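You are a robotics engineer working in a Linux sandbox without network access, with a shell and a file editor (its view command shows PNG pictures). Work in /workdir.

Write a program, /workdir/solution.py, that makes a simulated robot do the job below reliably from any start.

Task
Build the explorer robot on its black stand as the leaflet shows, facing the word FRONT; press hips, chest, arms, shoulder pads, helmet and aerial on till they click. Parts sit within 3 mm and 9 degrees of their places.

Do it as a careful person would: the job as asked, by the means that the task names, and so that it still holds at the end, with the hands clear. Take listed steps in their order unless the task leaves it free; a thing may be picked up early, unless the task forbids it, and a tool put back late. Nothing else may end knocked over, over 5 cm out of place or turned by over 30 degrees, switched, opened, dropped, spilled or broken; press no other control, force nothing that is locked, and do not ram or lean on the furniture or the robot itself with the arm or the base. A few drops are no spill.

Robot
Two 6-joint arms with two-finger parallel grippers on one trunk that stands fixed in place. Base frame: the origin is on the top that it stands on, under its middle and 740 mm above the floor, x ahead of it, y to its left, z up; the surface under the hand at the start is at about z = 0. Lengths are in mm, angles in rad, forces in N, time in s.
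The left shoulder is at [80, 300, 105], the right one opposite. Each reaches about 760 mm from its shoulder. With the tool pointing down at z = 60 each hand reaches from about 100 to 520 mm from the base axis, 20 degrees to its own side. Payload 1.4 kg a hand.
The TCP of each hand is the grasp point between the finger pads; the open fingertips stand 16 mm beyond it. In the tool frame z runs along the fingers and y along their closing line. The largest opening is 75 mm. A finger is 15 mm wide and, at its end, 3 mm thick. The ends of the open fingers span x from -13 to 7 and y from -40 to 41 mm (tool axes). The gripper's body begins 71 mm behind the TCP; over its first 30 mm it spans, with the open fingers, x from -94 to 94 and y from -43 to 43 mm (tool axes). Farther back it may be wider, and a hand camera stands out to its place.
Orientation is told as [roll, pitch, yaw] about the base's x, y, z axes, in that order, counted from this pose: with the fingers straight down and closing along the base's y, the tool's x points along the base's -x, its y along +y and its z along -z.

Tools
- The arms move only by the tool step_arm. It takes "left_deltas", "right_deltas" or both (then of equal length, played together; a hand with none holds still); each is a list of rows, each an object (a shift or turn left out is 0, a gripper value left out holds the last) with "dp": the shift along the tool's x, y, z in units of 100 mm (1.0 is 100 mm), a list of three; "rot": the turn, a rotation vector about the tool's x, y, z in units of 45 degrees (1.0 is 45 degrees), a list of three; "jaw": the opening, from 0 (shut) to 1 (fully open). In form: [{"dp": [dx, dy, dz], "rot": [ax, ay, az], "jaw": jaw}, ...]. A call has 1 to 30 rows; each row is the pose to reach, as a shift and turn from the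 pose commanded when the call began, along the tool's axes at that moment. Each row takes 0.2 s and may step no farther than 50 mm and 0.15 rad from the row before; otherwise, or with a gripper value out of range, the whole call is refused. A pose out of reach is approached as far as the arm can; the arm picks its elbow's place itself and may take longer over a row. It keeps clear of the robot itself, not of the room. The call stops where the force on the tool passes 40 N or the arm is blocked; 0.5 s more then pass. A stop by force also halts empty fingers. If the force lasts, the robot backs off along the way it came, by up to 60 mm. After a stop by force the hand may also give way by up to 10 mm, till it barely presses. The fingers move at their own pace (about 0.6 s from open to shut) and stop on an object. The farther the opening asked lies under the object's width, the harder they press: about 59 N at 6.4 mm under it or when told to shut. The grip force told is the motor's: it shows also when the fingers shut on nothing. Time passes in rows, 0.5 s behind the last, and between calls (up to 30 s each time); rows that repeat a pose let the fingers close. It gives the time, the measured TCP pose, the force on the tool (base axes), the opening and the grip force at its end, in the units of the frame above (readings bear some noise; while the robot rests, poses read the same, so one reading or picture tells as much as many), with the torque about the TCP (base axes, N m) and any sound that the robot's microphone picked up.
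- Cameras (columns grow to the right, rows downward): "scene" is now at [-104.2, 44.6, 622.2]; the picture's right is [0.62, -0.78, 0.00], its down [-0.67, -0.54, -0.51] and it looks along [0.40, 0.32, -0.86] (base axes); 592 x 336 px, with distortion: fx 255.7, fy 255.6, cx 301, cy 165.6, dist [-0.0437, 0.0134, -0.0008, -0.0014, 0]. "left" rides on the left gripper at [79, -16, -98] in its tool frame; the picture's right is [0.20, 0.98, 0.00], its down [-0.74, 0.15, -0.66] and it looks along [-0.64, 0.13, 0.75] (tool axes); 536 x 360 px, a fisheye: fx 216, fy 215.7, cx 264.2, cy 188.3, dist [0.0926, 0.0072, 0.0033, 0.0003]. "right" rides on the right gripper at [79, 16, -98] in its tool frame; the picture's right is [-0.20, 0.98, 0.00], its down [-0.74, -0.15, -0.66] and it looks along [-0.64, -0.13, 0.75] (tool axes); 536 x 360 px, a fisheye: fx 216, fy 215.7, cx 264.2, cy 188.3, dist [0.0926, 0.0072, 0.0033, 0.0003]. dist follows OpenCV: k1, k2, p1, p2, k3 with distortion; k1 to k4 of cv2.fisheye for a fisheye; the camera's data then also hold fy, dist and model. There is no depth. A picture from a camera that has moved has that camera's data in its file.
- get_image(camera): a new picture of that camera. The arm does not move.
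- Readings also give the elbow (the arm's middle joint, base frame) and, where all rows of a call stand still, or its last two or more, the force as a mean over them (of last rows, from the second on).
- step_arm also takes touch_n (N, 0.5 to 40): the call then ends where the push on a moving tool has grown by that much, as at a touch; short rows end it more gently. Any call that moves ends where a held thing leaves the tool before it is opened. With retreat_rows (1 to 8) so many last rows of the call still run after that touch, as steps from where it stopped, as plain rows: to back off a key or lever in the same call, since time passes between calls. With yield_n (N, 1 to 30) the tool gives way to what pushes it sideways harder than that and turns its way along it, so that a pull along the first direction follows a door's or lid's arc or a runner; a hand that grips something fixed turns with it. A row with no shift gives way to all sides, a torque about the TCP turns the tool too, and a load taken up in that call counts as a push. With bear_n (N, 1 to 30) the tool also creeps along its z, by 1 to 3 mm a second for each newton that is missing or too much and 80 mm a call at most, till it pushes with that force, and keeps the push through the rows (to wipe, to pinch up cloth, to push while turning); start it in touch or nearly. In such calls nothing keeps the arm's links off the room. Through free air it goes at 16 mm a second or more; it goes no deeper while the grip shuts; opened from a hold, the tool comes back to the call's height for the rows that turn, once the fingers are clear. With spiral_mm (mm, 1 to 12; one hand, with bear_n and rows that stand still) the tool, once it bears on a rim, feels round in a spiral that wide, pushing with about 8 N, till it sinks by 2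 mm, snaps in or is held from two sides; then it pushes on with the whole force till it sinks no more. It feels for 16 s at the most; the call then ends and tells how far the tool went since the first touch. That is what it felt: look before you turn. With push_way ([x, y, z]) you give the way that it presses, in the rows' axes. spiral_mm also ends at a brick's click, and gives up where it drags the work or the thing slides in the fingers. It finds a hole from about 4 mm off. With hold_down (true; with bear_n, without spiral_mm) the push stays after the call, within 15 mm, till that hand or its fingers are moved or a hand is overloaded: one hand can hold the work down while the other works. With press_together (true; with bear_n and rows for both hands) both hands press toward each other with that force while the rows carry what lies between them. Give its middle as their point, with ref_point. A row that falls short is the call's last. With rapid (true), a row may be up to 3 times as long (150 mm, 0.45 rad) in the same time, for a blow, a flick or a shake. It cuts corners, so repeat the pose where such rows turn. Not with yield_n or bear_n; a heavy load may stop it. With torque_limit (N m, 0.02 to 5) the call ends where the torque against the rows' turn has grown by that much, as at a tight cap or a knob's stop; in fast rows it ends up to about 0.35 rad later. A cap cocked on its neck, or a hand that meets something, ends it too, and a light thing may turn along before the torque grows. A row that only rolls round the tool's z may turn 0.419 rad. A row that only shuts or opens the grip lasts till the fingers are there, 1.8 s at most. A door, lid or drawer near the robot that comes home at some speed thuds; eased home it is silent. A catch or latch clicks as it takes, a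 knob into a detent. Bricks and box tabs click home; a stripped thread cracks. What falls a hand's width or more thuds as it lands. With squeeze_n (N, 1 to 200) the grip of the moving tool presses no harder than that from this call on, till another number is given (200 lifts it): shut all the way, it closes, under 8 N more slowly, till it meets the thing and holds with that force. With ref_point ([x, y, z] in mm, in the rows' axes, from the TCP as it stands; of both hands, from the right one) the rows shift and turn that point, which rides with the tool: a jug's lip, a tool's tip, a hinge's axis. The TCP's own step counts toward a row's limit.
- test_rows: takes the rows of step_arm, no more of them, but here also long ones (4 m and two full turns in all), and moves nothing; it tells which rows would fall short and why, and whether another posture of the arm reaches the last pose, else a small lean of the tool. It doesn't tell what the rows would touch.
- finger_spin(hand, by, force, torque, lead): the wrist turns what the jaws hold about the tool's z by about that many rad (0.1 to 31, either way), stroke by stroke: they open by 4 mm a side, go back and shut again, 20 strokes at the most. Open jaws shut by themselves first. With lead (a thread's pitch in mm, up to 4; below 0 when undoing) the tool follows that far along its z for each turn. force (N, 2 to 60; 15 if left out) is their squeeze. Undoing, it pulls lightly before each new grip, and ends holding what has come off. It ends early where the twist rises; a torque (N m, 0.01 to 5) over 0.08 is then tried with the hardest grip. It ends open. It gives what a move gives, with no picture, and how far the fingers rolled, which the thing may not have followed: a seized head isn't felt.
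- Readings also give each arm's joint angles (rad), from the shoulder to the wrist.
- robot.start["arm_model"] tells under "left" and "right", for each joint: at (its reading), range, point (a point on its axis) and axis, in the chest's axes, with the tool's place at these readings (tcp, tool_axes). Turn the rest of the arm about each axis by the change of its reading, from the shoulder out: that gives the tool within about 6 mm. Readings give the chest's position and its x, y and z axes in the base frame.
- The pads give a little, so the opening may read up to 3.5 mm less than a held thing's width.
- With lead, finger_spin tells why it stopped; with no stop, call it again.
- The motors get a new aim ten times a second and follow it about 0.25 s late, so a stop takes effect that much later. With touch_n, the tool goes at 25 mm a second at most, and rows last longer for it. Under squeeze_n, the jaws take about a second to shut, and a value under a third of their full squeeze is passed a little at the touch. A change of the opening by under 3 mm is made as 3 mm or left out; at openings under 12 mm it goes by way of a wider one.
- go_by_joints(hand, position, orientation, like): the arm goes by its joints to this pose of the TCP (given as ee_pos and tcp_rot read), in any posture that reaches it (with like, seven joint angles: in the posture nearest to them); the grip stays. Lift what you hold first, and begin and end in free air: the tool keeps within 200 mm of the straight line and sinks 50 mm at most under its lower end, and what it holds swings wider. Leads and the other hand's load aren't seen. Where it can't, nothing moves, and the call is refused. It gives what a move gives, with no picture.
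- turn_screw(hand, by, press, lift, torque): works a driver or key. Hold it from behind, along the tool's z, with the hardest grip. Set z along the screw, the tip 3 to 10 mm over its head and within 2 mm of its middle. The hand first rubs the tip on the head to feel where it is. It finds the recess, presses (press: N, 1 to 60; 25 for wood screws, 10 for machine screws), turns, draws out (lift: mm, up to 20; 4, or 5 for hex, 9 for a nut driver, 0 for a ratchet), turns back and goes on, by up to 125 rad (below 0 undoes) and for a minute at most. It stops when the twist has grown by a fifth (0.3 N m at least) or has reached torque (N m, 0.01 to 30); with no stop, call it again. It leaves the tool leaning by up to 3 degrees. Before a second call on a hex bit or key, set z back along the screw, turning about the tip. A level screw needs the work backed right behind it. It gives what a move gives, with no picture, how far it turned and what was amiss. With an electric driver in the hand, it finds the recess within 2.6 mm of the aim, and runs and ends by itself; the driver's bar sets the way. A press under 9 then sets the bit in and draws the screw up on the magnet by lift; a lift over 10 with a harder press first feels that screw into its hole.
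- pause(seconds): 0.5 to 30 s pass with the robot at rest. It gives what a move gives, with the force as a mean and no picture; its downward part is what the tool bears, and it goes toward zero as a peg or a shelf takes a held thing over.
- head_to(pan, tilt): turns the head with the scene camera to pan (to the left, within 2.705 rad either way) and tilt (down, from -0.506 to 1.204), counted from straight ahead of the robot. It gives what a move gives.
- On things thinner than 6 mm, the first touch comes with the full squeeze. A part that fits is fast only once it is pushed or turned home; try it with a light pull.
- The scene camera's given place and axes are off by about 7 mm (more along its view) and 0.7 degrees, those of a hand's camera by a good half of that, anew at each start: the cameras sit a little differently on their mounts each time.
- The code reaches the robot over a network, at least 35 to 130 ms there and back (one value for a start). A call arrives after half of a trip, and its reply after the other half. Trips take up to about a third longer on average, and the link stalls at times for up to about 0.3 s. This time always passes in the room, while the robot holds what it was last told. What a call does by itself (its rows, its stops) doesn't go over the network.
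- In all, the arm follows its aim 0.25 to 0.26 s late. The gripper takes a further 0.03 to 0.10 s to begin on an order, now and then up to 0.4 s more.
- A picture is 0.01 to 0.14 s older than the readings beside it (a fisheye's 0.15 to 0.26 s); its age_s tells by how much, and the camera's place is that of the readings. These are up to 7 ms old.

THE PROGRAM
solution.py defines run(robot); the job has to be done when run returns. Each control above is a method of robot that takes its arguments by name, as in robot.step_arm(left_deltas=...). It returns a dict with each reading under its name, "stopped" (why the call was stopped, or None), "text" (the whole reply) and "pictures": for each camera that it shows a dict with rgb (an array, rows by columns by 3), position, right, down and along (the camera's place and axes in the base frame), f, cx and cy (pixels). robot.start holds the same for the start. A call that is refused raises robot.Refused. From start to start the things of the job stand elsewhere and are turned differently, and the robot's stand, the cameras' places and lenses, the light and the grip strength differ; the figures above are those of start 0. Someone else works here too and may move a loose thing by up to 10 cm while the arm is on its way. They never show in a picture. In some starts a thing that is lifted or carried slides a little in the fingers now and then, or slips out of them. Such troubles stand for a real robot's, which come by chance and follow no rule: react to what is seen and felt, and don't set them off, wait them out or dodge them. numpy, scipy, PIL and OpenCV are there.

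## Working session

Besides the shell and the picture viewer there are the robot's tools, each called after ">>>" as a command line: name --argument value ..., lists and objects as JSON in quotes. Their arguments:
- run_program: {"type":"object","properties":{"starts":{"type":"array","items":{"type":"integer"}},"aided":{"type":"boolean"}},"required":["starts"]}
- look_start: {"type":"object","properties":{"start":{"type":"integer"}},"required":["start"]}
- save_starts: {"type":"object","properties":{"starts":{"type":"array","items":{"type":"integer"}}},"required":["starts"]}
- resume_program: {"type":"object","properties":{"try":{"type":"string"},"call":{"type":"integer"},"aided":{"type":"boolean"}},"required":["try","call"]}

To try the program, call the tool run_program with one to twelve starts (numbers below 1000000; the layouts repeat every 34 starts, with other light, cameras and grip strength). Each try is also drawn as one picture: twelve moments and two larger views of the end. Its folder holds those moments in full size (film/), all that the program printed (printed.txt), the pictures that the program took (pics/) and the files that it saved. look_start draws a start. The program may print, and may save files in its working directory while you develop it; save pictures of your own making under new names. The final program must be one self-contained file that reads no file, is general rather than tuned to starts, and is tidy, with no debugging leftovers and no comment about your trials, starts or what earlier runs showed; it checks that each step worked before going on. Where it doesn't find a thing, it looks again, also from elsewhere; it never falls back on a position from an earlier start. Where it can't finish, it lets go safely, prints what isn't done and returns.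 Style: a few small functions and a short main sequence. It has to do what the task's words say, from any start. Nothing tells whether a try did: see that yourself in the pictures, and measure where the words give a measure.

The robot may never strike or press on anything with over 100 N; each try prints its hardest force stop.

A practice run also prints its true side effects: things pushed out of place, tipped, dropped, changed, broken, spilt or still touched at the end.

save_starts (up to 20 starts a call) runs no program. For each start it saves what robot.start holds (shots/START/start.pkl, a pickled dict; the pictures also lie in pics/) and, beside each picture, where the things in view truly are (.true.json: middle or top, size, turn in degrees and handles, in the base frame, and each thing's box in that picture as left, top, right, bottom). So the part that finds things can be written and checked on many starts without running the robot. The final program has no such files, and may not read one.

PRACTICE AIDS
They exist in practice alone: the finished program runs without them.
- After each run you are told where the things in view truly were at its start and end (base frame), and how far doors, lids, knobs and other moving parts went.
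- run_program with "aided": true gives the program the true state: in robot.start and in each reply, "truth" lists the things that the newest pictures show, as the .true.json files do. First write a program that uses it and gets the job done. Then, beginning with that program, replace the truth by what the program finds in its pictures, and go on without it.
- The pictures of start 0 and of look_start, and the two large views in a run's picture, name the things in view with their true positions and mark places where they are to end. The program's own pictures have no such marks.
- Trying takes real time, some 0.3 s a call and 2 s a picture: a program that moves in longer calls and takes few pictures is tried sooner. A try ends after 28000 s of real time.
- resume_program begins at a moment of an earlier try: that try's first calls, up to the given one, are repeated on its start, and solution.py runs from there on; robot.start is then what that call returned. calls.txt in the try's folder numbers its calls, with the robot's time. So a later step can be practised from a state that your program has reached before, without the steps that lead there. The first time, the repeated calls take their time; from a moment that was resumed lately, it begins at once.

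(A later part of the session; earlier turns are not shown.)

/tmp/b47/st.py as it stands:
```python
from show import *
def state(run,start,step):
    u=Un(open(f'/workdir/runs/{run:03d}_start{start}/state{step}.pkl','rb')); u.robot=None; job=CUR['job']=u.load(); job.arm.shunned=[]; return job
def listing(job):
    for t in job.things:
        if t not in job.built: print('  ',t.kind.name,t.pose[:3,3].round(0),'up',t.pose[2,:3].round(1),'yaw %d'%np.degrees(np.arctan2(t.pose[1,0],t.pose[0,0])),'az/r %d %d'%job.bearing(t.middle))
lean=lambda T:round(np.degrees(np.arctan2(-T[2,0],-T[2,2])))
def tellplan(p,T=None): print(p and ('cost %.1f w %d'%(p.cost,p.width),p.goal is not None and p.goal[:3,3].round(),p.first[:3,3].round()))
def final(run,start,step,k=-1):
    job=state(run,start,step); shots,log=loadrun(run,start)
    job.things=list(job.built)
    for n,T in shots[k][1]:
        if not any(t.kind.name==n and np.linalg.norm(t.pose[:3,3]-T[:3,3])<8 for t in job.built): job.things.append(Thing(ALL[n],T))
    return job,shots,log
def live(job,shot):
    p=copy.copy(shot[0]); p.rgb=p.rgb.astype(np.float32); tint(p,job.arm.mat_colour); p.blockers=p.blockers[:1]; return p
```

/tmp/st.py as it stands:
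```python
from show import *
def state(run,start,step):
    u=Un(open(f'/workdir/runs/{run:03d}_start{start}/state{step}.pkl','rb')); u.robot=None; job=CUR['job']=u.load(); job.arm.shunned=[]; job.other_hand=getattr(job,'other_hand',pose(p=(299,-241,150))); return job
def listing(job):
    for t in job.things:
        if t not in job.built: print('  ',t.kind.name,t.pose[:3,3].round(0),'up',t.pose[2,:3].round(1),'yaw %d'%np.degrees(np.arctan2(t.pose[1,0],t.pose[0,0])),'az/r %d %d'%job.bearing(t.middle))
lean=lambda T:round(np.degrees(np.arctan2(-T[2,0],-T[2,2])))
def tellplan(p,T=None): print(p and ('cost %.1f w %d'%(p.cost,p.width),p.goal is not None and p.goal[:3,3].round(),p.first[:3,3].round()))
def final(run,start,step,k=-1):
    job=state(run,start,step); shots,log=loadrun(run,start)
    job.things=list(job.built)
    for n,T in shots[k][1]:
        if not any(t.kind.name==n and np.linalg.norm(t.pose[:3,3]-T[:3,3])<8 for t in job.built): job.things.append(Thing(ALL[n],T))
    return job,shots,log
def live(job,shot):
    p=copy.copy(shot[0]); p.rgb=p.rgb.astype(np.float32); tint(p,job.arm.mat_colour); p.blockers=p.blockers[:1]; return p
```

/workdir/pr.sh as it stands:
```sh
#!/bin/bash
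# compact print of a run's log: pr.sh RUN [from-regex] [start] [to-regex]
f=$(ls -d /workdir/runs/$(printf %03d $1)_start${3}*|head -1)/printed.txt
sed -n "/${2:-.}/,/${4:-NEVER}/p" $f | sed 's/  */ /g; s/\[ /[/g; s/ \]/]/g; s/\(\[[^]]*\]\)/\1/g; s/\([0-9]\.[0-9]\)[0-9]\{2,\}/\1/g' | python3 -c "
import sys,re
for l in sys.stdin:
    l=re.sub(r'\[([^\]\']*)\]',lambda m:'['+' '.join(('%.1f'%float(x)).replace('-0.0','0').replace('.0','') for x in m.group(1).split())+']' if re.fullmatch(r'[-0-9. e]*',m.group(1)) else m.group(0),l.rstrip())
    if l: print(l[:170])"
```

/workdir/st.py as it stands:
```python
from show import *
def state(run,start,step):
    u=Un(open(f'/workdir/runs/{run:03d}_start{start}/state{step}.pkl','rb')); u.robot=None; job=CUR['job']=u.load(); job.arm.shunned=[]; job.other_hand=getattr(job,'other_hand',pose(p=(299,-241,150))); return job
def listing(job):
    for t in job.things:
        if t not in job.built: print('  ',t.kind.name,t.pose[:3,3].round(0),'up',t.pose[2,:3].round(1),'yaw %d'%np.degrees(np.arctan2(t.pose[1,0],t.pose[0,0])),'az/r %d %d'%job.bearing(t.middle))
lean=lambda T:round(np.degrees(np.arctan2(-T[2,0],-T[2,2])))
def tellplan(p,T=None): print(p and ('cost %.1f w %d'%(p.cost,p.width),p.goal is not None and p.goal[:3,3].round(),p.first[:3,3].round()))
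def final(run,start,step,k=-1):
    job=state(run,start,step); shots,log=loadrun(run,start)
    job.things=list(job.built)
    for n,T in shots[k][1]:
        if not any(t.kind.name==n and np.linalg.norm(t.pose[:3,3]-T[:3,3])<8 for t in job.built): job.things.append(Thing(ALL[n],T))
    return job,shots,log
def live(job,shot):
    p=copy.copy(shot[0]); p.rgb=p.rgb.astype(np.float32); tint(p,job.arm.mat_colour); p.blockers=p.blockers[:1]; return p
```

```bash
cd /workdir; export OMP_NUM_THREADS=1; head -30 /tmp/dry/54:21.txt | cut -c1-100; OFF=-0.13 python3 t113.py 54:21 3 12; OFF=-0.12 python3 t113.py 57:30 12 25; python3 - <<'EOF'
from st import *
import glob
o=[]
for f in sorted(glob.glob('/workdir/runs/*/state0.pkl')):
    r,s=f.split('/')[-2].split('_start'); 
    if int(r)<40: continue
    try: o.append((int(s),state(int(r),int(s),0).arm.cal.x[3].round(3)))
    except Exception as e: pass
print([(a,float(b)) for a,b in sorted(dict(o).items())])
EOF
```

```text
stand [413.858 240.981   0.   ] (np.float64(-6.784871855481678), np.float64(401.88042865572197))
   stand [414. 241.   0.] up [ 0. -0.  1.] yaw -136 az/r -6 401
   leaflet [589.  62.  -0.] up [-0. -0.  1.] yaw -130 az/r -21 624
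   boot [242. 277.   0.] up [-0. -0.  1.] yaw -154 az/r -3 225
   boot [473. 371.   0.] up [-0. -0.  1.] yaw -136 az/r 10 458
   shin [503. 210.   0.] up [-0.  0.  1.] yaw -105 az/r -9 495
   aerial [741. 277.   0.] up [-0. -0.  1.] yaw -159 az/r 0 726
   shoulder pad [209. 162.  -0.] up [-0.  0.  1.] yaw -131 az/r -34 239
   shin [296. 162.   0.] up [-0.  0.  1.] yaw -159 az/r -24 312
   thigh [362.  81.   0.] up [0. 0. 1.] yaw -95 az/r -30 411
   tank [333.  49.   0.] up [-0.  0.  1.] yaw -132 az/r -36 406
   hips [374. 484.   0.] up [0. 0. 1.] yaw -166 az/r 28 403
   thigh [535. 309.   0.] up [-0. -0.  1.] yaw -159 az/r 2 520
   backpack [244. 120.   0.] up [0. 0. 1.] yaw -128 az/r -36 293
   tank [296.  87.   0.] up [ 0. -0.  1.] yaw -135 az/r -35 354
   waist [561. 409.   0.] up [ 0. -0.  1.] yaw -132 az/r 12 557
   left arm [159.  83.  -0.] up [-0.  0.  1.] yaw -125 az/r -58 246
   shoulder pad [207.  37.   0.] up [-0.  0.  1.] yaw -169 az/r -52 327
   rack [199. -45.  -0.] up [-0.  0.  1.] yaw 43 az/r -60 393
   helmet [585. 528.   0.] up [-0.  0.  1.] yaw -145 az/r 23 614
   chest [620. 371.   0.] up [-0.  0.  1.] yaw -150 az/r 7 614
   right arm [518. 555.   0.] up [-0. -0.  1.] yaw -125 az/r 30 563
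   flag [222. -69.   4.] up [-0.1  0.   1. ] yaw -137 az/r -61 428
   lantern [177. -22.   4.] up [ 0. -0.  1.] yaw -131 az/r -61 362
  FAIL 3 Trouble('the shin cannot be brought to its place')
   6 move helmet [221. 484.] up [0. 0. 1.] cost 6.7 w 32 lean 36 36
   6 nudge [-130. -103.   25.] lean 40
   9 drag aerial r 727 cost 9.7 tilt -0.79 w 4 tip z 22
   9 move aerial [357. 466.] up [0. 0. 1.] cost 4.1 w 16 lean 40 40
   10 move left arm [311. 299.] up [0. 0. 1.] cost 1.0 w 35 lean 28 28
0.9 w 28 at [ 0. -5. 20.] lean 40 [-1.7 -0.6  0.5] margins [1.02 0.65 0.61] (np.float64(2.6401985725564736), 24)
1.1 w 28 at [ 0. -2. 17.] lean 48 [-0.3  0.2  1.2] margins [0.91 0.85 0.81] (np.float64(3.2740785176280633), 20)
1.1 w 28 at [ 0. -6. 20.] lean 44 [-0.5  0.6  1.6] margins [0.98 0.74 0.7 ] (np.float64(4.942998900324783), 8)
1.5 w 28 at [ 0. -6. 19.] lean 48 [1.4 1.8 2.7] margins [0.91 0.84 0.8 ] (np.float64(4.5041881446569905), 4)
2.3 w 28 at [ 0. -2. 17.] lean 52 [2.  2.2 2.3] margins [0.85 0.91 0.91] (np.float64(4.022714430259903), 0)
2.4 w 28 at [ 0. -6. 19.] lean 52 [4.1 4.2 4.2] margins [0.84 0.9  0.89] (np.float64(1.9086453814440087), 0)
2.8 w 28 at [ 0. -7. 23.] lean 36 [-1.5 -0.3  0.9] margins [0.92 0.56 0.52] (np.float64(2.978694253640538), 20)
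2.9 w 28 at [ 0. -7. 23.] lean 40 [-0.4  0.7  1.8] margins [1.01 0.64 0.6 ] (np.float64(4.72674550411026), 8)
3.1 w 28 at [ 0. -8. 22.] lean 44 [0.8 1.8 2.9] margins [0.98 0.73 0.69] (np.float64(4.451335908050656), 4)
3.5 w 28 at [ 0. -9. 22.] lean 48 [2.9 2.9 4. ] margins [0.91 0.82 0.78] (np.float64(3.067697319890663), 0)
3.6 w 28 at [ 0. -2. 16.] lean 56 [2.1 3.7 4.1] margins [0.78 0.86 0.86] (np.float64(3.938127003519753), 0)
3.8 w 28 at [ 0. -7. 18.] lean 56 [4.1 4.4 4.8] margins [0.78 0.85 0.85] (np.float64(1.9057421015961715), 0)
1.1 w 20 at [ 0. -2. 18.] lean 36 [-0.4  3.6  6.4] margins [0.34 0.29 0.25] None
1.2 w 20 at [ 0. -5. 18.] lean 36 [-0.4  3.6  6.1] margins [0.34 0.29 0.25] None
1.2 w 20 at [ 0. -2. 18.] lean 40 [-0.4  3.1  6.2] margins [0.43 0.39 0.34] None
1.3 w 20 at [ 0. -5. 18.] lean 40 [-0.4  3.6  6.3] margins [0.43 0.38 0.34] None
1.4 w 20 at [ 0. -2. 17.] lean 44 [-0.4  2.6  5.3] margins [0.52 0.48 0.44] None
1.5 w 20 at [ 0. -2. 18.] lean 32 [-0.4  3.6  6.3] margins [0.25 0.2  0.15] None
1.6 w 20 at [ 0. -6. 17.] lean 44 [-0.4  3.6  6.3] margins [0.52 0.48 0.44] None
1.6 w 20 at [ 0. -4. 18.] lean 32 [-0.4  3.2  5.6] margins [0.25 0.2  0.16] None
1.7 w 20 at [ 0. -2. 17.] lean 48 [-0.4  3.4  6.3] margins [0.62 0.58 0.54] None
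1.9 w 20 at [ 0. -6. 17.] lean 48 [-0.4  3.6  6.3] margins [0.61 0.57 0.53] None
2.1 w 20 at [ 0. -2. 17.] lean 52 [-0.4  3.6  6.5] margins [0.72 0.68 0.64] None
2.3 w 20 at [ 0. -6. 17.] lean 52 [-0.4  3.6  6.2] margins [0.71 0.67 0.63] None
2.4 w 20 at [ 0. -1. 18.] lean 28 [-0.4  3.6  6.3] margins [0.16 0.11 0.06] None
2.5 w 20 at [ 0. -4. 18.] lean 28 [-0.4  2.7  6.2] margins [0.16 0.11 0.06] None
2.5 w 20 at [ 0. -2. 16.] lean 56 [-0.4  3.6  6.5] margins [0.82 0.78 0.74] None
2.7 w 20 at [ 0. -7. 16.] lean 56 [-0.4  3.1  5.4] margins [0.82 0.77 0.73] None
2.9 w 20 at [ 0. -7. 18.] lean 36 [-0.4  2.8  6. ] margins [0.34 0.29 0.25] None
3.0 w 28 at [ 2.  0. 16.] lean 56 [3.9 5.5 7.5] margins [0.29 0.25 0.21] (np.float64(2.1372886690686315), 0)
3.0 w 20 at [ 0. -3. 15.] lean 60 [-0.4  3.6  6.4] margins [0.88 0.88 0.85] None
3.1 w 20 at [ 0. -7. 18.] lean 40 [-0.4  2.7  5.4] margins [0.43 0.38 0.34] None
3.1 w 28 at [ 2.  0. 17.] lean 52 [4.2 6.1 8. ] margins [0.24 0.19 0.15] (np.float64(1.8316581864009613), 0)
3.2 w 28 at [ 2.  0. 17.] lean 48 [4.5 6.2 8.6] margins [0.18 0.14 0.09] None
3.3 w 20 at [ 0. -7. 15.] lean 60 [-0.4  2.7  6.1] margins [0.87 0.87 0.84] None
3.3 w 20 at [ 0. -6. 18.] lean 32 [-0.4  3.1  6.3] margins [0.25 0.2  0.16] None
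3.3 w 20 at [ 0. -8. 17.] lean 44 [-0.4  3.2  5.9] margins [0.52 0.47 0.43] None
[(0, 0.018), (5, -0.08), (9, 0.017), (10, -0.012), (11, -0.021), (12, 0.053), (13, 0.032), (14, 0.011), (15, 0.028), (16, -0.065), (17, -0.035), (18, -0.006), (19, -0.027), (20, 0.004), (21, 0.017), (22, -0.008), (23, 0.033), (24, -0.035), (25, -0.029), (26, 0.031), (27, -0.033), (28, 0.006), (29, -0.024), (30, -0.12), (31, 0.011), (32, -0.108), (33, -0.039), (54, 0.003)]
```

```bash
cd /workdir; export OMP_NUM_THREADS=1; python3 t113.py 57:30 12 250 | grep -v "\[-0.4 " | head -50; grep -n "^12\|^11" -A12 <(./pr.sh 56 "^11 " 54 "^13 ") | head -60
```

```text
3.0 w 28 at [ 2.  0. 16.] lean 56 [3.9 5.5 7.5] margins [0.29 0.25 0.21] (np.float64(2.1377337309345705), 0)
3.1 w 28 at [ 2.  0. 17.] lean 52 [4.2 6.1 8. ] margins [0.24 0.19 0.15] (np.float64(1.8316017095212906), 0)
3.3 w 28 at [ 2.  0. 17.] lean 48 [4.5 6.2 8.6] margins [0.18 0.14 0.09] None
3.4 w 28 at [ 7.  0. 16.] lean 56 [5.6 5.6 8.3] margins [0.28 0.23 0.19] (np.float64(0.37072174553422954), 0)
3.4 w 28 at [ 3.  0. 15.] lean 60 [3.9 5.2 7.2] margins [0.35 0.31 0.27] (np.float64(2.116005214855438), 0)
3.4 w 28 at [ 6.  0. 17.] lean 52 [5.6 5.5 7.5] margins [0.22 0.18 0.14] (np.float64(0.39699917726169964), 0)
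3.5 w 28 at [ 2.  0. 17.] lean 44 [4.8 5.5 8. ] margins [0.13 0.08 0.04] None
3.5 w 28 at [ 6.  0. 17.] lean 48 [5.6 5.5 8.2] margins [0.17 0.13 0.08] None
3.7 w 28 at [ 7.  0. 15.] lean 60 [5.7 5.7 9.1] margins [0.33 0.29 0.25] (np.float64(0.3424609681495987), 0)
3.7 w 28 at [ 6.  0. 17.] lean 44 [5.6 6.2 9.1] margins [0.12 0.08 0.03] None
3.8 w 28 at [ 2.  0. 18.] lean 40 [5.  5.5 7.8] margins [ 0.08  0.03 -0.02] None
3.9 w 28 at [ 5.  0. 18.] lean 40 [5.5 6.3 8.7] margins [ 0.07  0.03 -0.02] None
4.0 w 28 at [ 3.  0. 15.] lean 64 [3.9 4.5 6.2] margins [0.42 0.37 0.33] (np.float64(2.092871857768655), 0)
4.3 w 28 at [ 7.  0. 15.] lean 64 [5.5 6.2 8.9] margins [0.39 0.35 0.31] (np.float64(0.4830731334806302), 0)
4.6 w 20 at [ 0. -7. 14.] lean 68 [-0.5  3.5  6.4] margins [0.78 0.78 0.78] None
4.7 w 28 at [ 3.  0. 14.] lean 68 [3.9 3.9 5.8] margins [0.39 0.39 0.39] (np.float64(2.0692565808780454), 0)
5.0 w 20 at [ 0. -3. 13.] lean 72 [-0.5  3.1  6. ] margins [0.75 0.75 0.75] None
5.0 w 28 at [ 7.  0. 14.] lean 68 [5.5 6.3 7.9] margins [0.39 0.39 0.38] (np.float64(0.45833053038191096), 0)
5.3 w 28 at [10.  0. 16.] lean 56 [5.5 6.3 8.5] margins [0.26 0.22 0.18] (np.float64(0.4506983251580099), 0)
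5.3 w 20 at [ 0. -8. 13.] lean 72 [-0.5  3.5  6.4] margins [0.73 0.73 0.73] None
5.3 w 28 at [ 9.  0. 17.] lean 52 [5.5 6.3 9.3] margins [0.21 0.17 0.13] (np.float64(0.46937532073982347), 0)
5.4 w 28 at [ 3.  0. 13.] lean 72 [3.9 3.9 6.4] margins [0.32 0.32 0.32] (np.float64(2.0612822765425207), 0)
5.4 w 28 at [ 9.  0. 17.] lean 48 [5.5 5.8 8.6] margins [0.17 0.12 0.08] None
5.5 w 28 at [ 8.  0. 17.] lean 44 [5.5 5.5 7.8] margins [0.12 0.07 0.02] None
5.5 w 28 at [10.  0. 15.] lean 60 [5.6 5.6 7.6] margins [0.32 0.27 0.23] (np.float64(0.4295723560949032), 0)
5.7 w 28 at [ 7.  0. 18.] lean 40 [5.5 5.5 7.7] margins [ 0.07  0.02 -0.03] None
5.7 w 28 at [ 8.  0. 13.] lean 72 [5.6 5.5 8.6] margins [0.31 0.31 0.31] (np.float64(0.43317787203252145), 0)
5.8 w 20 at [ 0. -3. 12.] lean 76 [-0.5  3.4  6.5] margins [0.71 0.71 0.71] None
6.1 w 20 at [ 0. -8. 12.] lean 76 [-0.5  3.5  6.5] margins [0.7 0.7 0.7] None
6.2 w 28 at [10.  0. 15.] lean 64 [5.6 5.5 8.2] margins [0.37 0.33 0.29] (np.float64(0.4064813897193069), 0)
6.4 w 20 at [  0. -11.  14.] lean 68 [-0.5  3.5  5.8] margins [0.77 0.77 0.77] None
6.6 w 28 at [ 3.  0. 12.] lean 76 [3.5 3.9 6.2] margins [0.25 0.25 0.25] (np.float64(2.543168674182507), 0)
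6.7 w 20 at [ 0. -5. 18.] lean 36 [-0.   4.   6.3] margins [0.34 0.29 0.25] None
6.7 w 20 at [ 0. -7. 20.] lean 36 [0.9 4.2 6.3] margins [0.33 0.28 0.24] None
6.9 w 20 at [ 0. -5. 18.] lean 40 [-0.1  3.9  6.3] margins [0.43 0.38 0.34] None
6.9 w 20 at [ 0. -7. 19.] lean 40 [1.1 3.6 6.3] margins [0.42 0.38 0.33] None
6.9 w 28 at [11.  0. 14.] lean 68 [5.6 5.6 8.9] margins [0.38 0.38 0.35] (np.float64(0.3820315948570112), 0)
7.1 w 28 at [ 8.  0. 12.] lean 76 [5.6 5.6 7.7] margins [0.24 0.24 0.24] (np.float64(0.4091199625212827), 0)
7.1 w 20 at [ 0. -6. 18.] lean 44 [-0.1  3.9  6.3] margins [0.52 0.48 0.43] None
7.1 w 20 at [ 0. -8. 19.] lean 44 [0.9 4.1 6.3] margins [0.51 0.47 0.43] None
7.2 w 20 at [ 0. -4. 19.] lean 32 [0.1 3.4 6. ] margins [0.25 0.2  0.15] None
7.2 w 20 at [  0. -11.  13.] lean 72 [-0.5  3.2  6.3] margins [0.73 0.73 0.73] None
7.2 w 20 at [ 0. -6. 20.] lean 32 [1.4 4.8 6.3] margins [0.24 0.19 0.15] None
7.4 w 20 at [ 0. -6. 17.] lean 48 [-0.1  3.9  6.3] margins [0.61 0.57 0.53] None
7.4 w 20 at [ 0. -9. 18.] lean 48 [0.8 4.5 6.3] margins [0.61 0.56 0.52] None
7.7 w 28 at [11.  0. 13.] lean 72 [5.6 5.7 9.4] margins [0.31 0.31 0.31] (np.float64(0.3570433337320349), 0)
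7.8 w 20 at [ 0. -6. 17.] lean 52 [-0.   3.9  6.3] margins [0.71 0.67 0.63] None
7.8 w 20 at [ 0. -9. 18.] lean 52 [0.6 4.6 6.2] margins [0.7  0.66 0.62] None
8.1 w 20 at [  0. -11.  12.] lean 76 [-0.5  2.9  6.4] margins [0.69 0.69 0.69] None
8.1 w 20 at [ 0. -4. 19.] lean 28 [0.2 3.2 6.3] margins [0.15 0.1  0.06] None
1:11 shoulder pad (call 374) wall 548 cpu 121
2- plan 6.2 w 28 lean 32.0
3- seen shoulder pad 0.28 [-0.1 0.3 0 0 0 0.3]
4- short [-0.9 1.2 0.4]
5- gripped -1.0 share 0.36 in hand [-1 0.4 0 -0.4 0.1 -0.5]
6- H 0.38 66.1
7- S 0.33 287.4 [0 -0.3 -0.1 -1.1] at [-0.6 3.1 19.9] rot [0.8 0.4 -0.6]
8- H 0.32 66.1
9- S 0.3 305.4 [0.1 -0.1 0 0.1] at [1.7 -1.9 3.7] rot [-0.4 -0.3 0]
10- engaged [-0.6 0.3 -7.2] [-0.8 0.2 -9.6] [-0.8 -1.3 1.5]
11- H 0.34 53.1
12- S 0.28 313.9 [0.1 -0.2 0 -0.2] at [-0.6 -0.5 -9.2] rot [-2.9 -1.5 0.1]
13- down [-0.4 -0.6 1.6] [1.3 0.5 2.3] rot [0.3 0.5 0.2]
--
16:12 shoulder pad (call 398) wall 583 cpu 126
17- plan 18.3 w 20 lean 28.0
18- seen shoulder pad 0.25 [0 0.4 0 0 0 0.5]
19- short [1.2 2.2 0.6]
20- short [0.1 0.9 0.3]
21- gripped -1.2 share 0.35 in hand [-0.2 0.3 -0.8 0.5 0.5 0.8]
22- H 0.33 63.9
23- S 0.29 195.2 [-0.1 0.4 0 0.4] at [-0.7 0.5 21.3] rot [0.1 0.4 -0.2]
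24- H 0.3 63.9
25- S 0.33 187.4 [0 0.1 0 0.1] at [1.9 -2.9 3.8] rot [-0.1 0.2 -0.2]
26- engaged [0.6 0.5 -6.8] [0.3 0.5 -8.9] [-0.7 -0.6 1.6]
27- H 0.29 64.9
28- S 0.32 184.0 [0.1 0.2 0.1 0] at [0.1 0.2 -9.1] rot [-2.6 -1.5 -0.3]
```

```bash
cd /workdir; cat solution.py; cat pr.sh sm.sh; ./pr.sh 56 "^19 " 54 | cut -c1-170 | head -90
```

```text
import sys; sys.path.insert(0,'/workdir')
from devrun import *
def run(robot): drive(robot)
#!/bin/bash
# compact print of a run's log: pr.sh RUN [from-regex] [start] [to-regex]
f=$(ls -d /workdir/runs/$(printf %03d $1)_start${3}*|head -1)/printed.txt
sed -n "/${2:-.}/,/${4:-NEVER}/p" $f | sed 's/  */ /g; s/\[ /[/g; s/ \]/]/g; s/\(\[[^]]*\]\)/\1/g; s/\([0-9]\.[0-9]\)[0-9]\{2,\}/\1/g' | python3 -c "
import sys,re
for l in sys.stdin:
    l=re.sub(r'\[([^\]\']*)\]',lambda m:'['+' '.join(('%.1f'%float(x)).replace('-0.0','0').replace('.0','') for x in m.group(1).split())+']' if re.fullmatch(r'[-0-9. e]*',m.group(1)) else m.group(0),l.rstrip())
    if l: print(l[:170])"
#!/bin/bash
# summary of a run: sm.sh RUN
for d in /workdir/runs/$(printf %03d $1)_start*; do echo "== ${d##*start}"; grep -E "^(step|[0-9]+ |Trace|[A-Za-z]*Error|not done|Not done)" $d/printed.txt | cut -c1-100 | uniq -c | awk '$2~/^[0-9]+$/{sub(/\)/,"",$(NF-4)); printf "%s:%s ", $2, $(NF-4); next}{n=$1; $1=""; print "\n   " $0 (n>1?" x" n:"")}END{print ""}'; done
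19 flag (call 639) wall 934 cpu 195
 plan 6.0 w 8 lean 31.4
 seen flag 0.09 [-0.1 -0.3 -0.1 -0.3 0.5 -1]
 rod 0.27 [-0.2 -0.2 -0.1 -0.2 0.2 -0.2] [0 0 0] [0 -0.1 1]
 short [-5.9 10.8 -5.6]
step 20: the grip on the flag is wrong
found 22 missing ['flag'] []
step 20: no flag is to be seen
found 23 missing [] [('flag', 414.0, 121.0, [-0.0, -0.1, 1.0])]
 plan 11.8 w 8 lean 50.06
 seen flag 0.14 [0.6 5.7 -0.1 1.1 1.1 -6.9]
 rod 0.25 [-3 -3.6 0.1 -1.7 1.5 0.6] [-0.1 0.1 0] [0.1 0.1 1]
 short [0.4 -1.1 2.7]
 short [-2.8 2.3 -1.1]
 gripped -1.0 share 0.13 in hand [0.1 0.5 0.9 -2.9 0.7 -1.4]
 turn 0.0 0
 SLID 0.16 0.27 68.0 52.0 [7.5 0.1 0.1 -0.9 -11.6 0.2]
 H 0.27 68.0
 S 0.26 165.6 [0 0 0 -0.2] at [0.2 5.3 17.2] rot [11.4 -1.3 0.6]
 H 0.22 42.9
 S 0.25 137.6 [-0.1 0 0 -0.1] at [1.2 -2 6.5] rot [0 0.3 -0.2]
 engaged [0.4 -0.8 -1.9] [-0.2 0.1 -2.1] [-1.2 -2.5 5.2]
 H 0.23 43.2
 S 0.25 138.9 [0 -0.1 0 -0.1] at [2.6 -1.7 6.2] rot [-0.1 -0.4 0.3]
 engaged [0.4 -0.9 -1.9] [-0.1 -0.4 -2] [-1.6 -2.5 5.5]
 H 0.28 45.0
 S 0.29 155.9 [0.1 0 0 0] at [-0.5 -0.5 6.7] rot [-0.2 -0.3 -0.1]
 engaged [-0.1 0.2 -1.5] [-0.6 1.3 -1.8] [-1.8 -2.2 4.8]
 H 0.22 45.0
 S 0.27 141.9 [0 -0.1 0 -0.1] at [2.5 -1.3 6.6] rot [-0.1 -0.3 -0.1]
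 engaged [1.2 0.1 -1.3] [0.7 0.7 -1.6] [-1.3 -1.3 5.3]
 H 0.28 45.0
 S 0.26 140.9 [0 -0.1 0 0] at [3.3 -1.4 6.9] rot [-0.1 -0.3 -0.2]
 engaged [0.2 -0.3 -1.5] [0.1 0.8 -1.6] [-1 -1.3 4.7]
 H 0.3 40.8
 S 0.26 135.2 [-0.1 -0.1 -0.1 -0.2] at [4 -3.4 5.9] rot [-0.3 -0.1 -0.3]
 engaged [4.9 -1.9 -1.4] [5 -1 -1.6] [-1.2 -1.2 3.6]
 H 0.26 43.3
 S 0.33 158.4 [0 -0.1 0 -0.1] at [-4.3 -0.2 6.2] rot [-0.4 -0.3 0.4]
 engaged [-3.4 1 -1.4] [-3.8 1.7 -1.8] [-1 -2.1 5]
 H 0.3 44.0
 S 0.3 147.1 [0 0 0 0] at [0.8 0.2 7.3] rot [0.1 -0.3 0.2]
 engaged [-2.2 5.5 -2.4] [-1.1 7 -8.6] [-0.4 -1.5 0.2]
 H 0.25 28.6
 S 0.29 136.4 [0 -0.1 -0.1 -0.2] at [-0.2 7.7 -8.3] rot [-0.2 -4.3 -0.4]
 down [-0.4 7.2 8.5] [0.5 0.9 1.2] rot [2.2 0.7 -0.6]
 mounted 0.15 [0 0.1 -2.2 -0.1 0 -0.7]
 faces 3 16.34
 plan 9.3 w 8 lean 31.82
 seen flag 0.17 [-1.6 -3.1 0 0.7 3.9 -5.4]
 rod 0.29 [1.4 3 -0.1 1.8 -0.9 0.3] [-0.1 0 0] [0.1 0 1]
 short [0.3 0.1 -0.1]
step 20: the grip on the flag is wrong
found 23 missing [] []
 plan 8.1 w 8 lean 52.94
 seen flag 0.17 [-0.1 -0.4 -0.1 0.7 0 -4.7]
 rod 0.27 [1.9 1.4 -0.3 0 -1.4 1.4] [-0.1 0.1 0] [0 -0.1 1]
 short [-2.2 1.1 0.5]
 short [-2.2 0.6 0.1]
 gripped -1.0 share 0.28 in hand [-0.3 0.4 -0.1 13.6 -0.1 10.9]
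 turn -6.0 0
 down [-0.2 -0.7 -0.4] [-1.1 -0.3 -0.3] rot [0.1 -0.1 0.1]
 mounted 0.31 [0.3 -0.1 -0.5 0.1 0.3 -0.7]
 faces 3 -8.07
 plan 7.4 w 8 lean 48.31
 seen flag 0.19 [-1.7 -1.3 -0.1 1.8 0.3 -2.8]
 rod 0.31 [1.5 1.8 0.1 0.8 -0.7 0.4] [0 0 0] [0 -0.1 1]
 short [-1.2 1.6 0.7]
 short [-1.2 0.2 1.3]
 gripped -1.0 share 0.29 in hand [-0.4 -1.2 -1.1 11.4 -0.6 8.8]
 turn -6.0 0
 down [-0.7 -0.8 -0.2] [-1.7 -0.1 -0.9] rot [0.1 -0.1 0.3]
 mounted 0.25 [-0.2 0.1 -1.4 0 0.1 -0.4]
 faces 3 -9.31
 plan 7.3 w 8 lean 48.26
 seen flag 0.17 [-1.7 -1.2 -0.1 1.8 0.7 -3.5]
 rod 0.29 [1.8 1.6 0.2 0.9 -1.3 0.8] [-0.1 0.1 0] [0 -0.1 1]
 short [-1.8 0.5 0.5]
 short [-2.1 0.3 0.2]
 gripped -1.0 share 0.28 in hand [-0.5 0.2 0.2 12.5 0.2 11.4]
 turn -6.0 0
 down [0 -0.6 -0.4] [-0.8 -0.9 0.3] rot [-0.1 -0.2 0.3]
 mounted 0.29 [0.3 -0.1 -0.3 0.1 0.3 -0.3]
 faces 3 -6.5
 plan 7.5 w 8 lean 48.56
 seen flag 0.18 [-1.5 -1.2 -0.1 1 0.4 -4.6]
 rod 0.33 [1.4 1.9 0.2 1 -0.8 0.3] [0 0 0] [0 -0.1 1]
 short [-3.2 1.9 0.7]
 short [-2 0.3 0.5]
 gripped -1.0 share 0.28 in hand [1.2 -1.3 -0.5 11.3 0.1 8.3]
```

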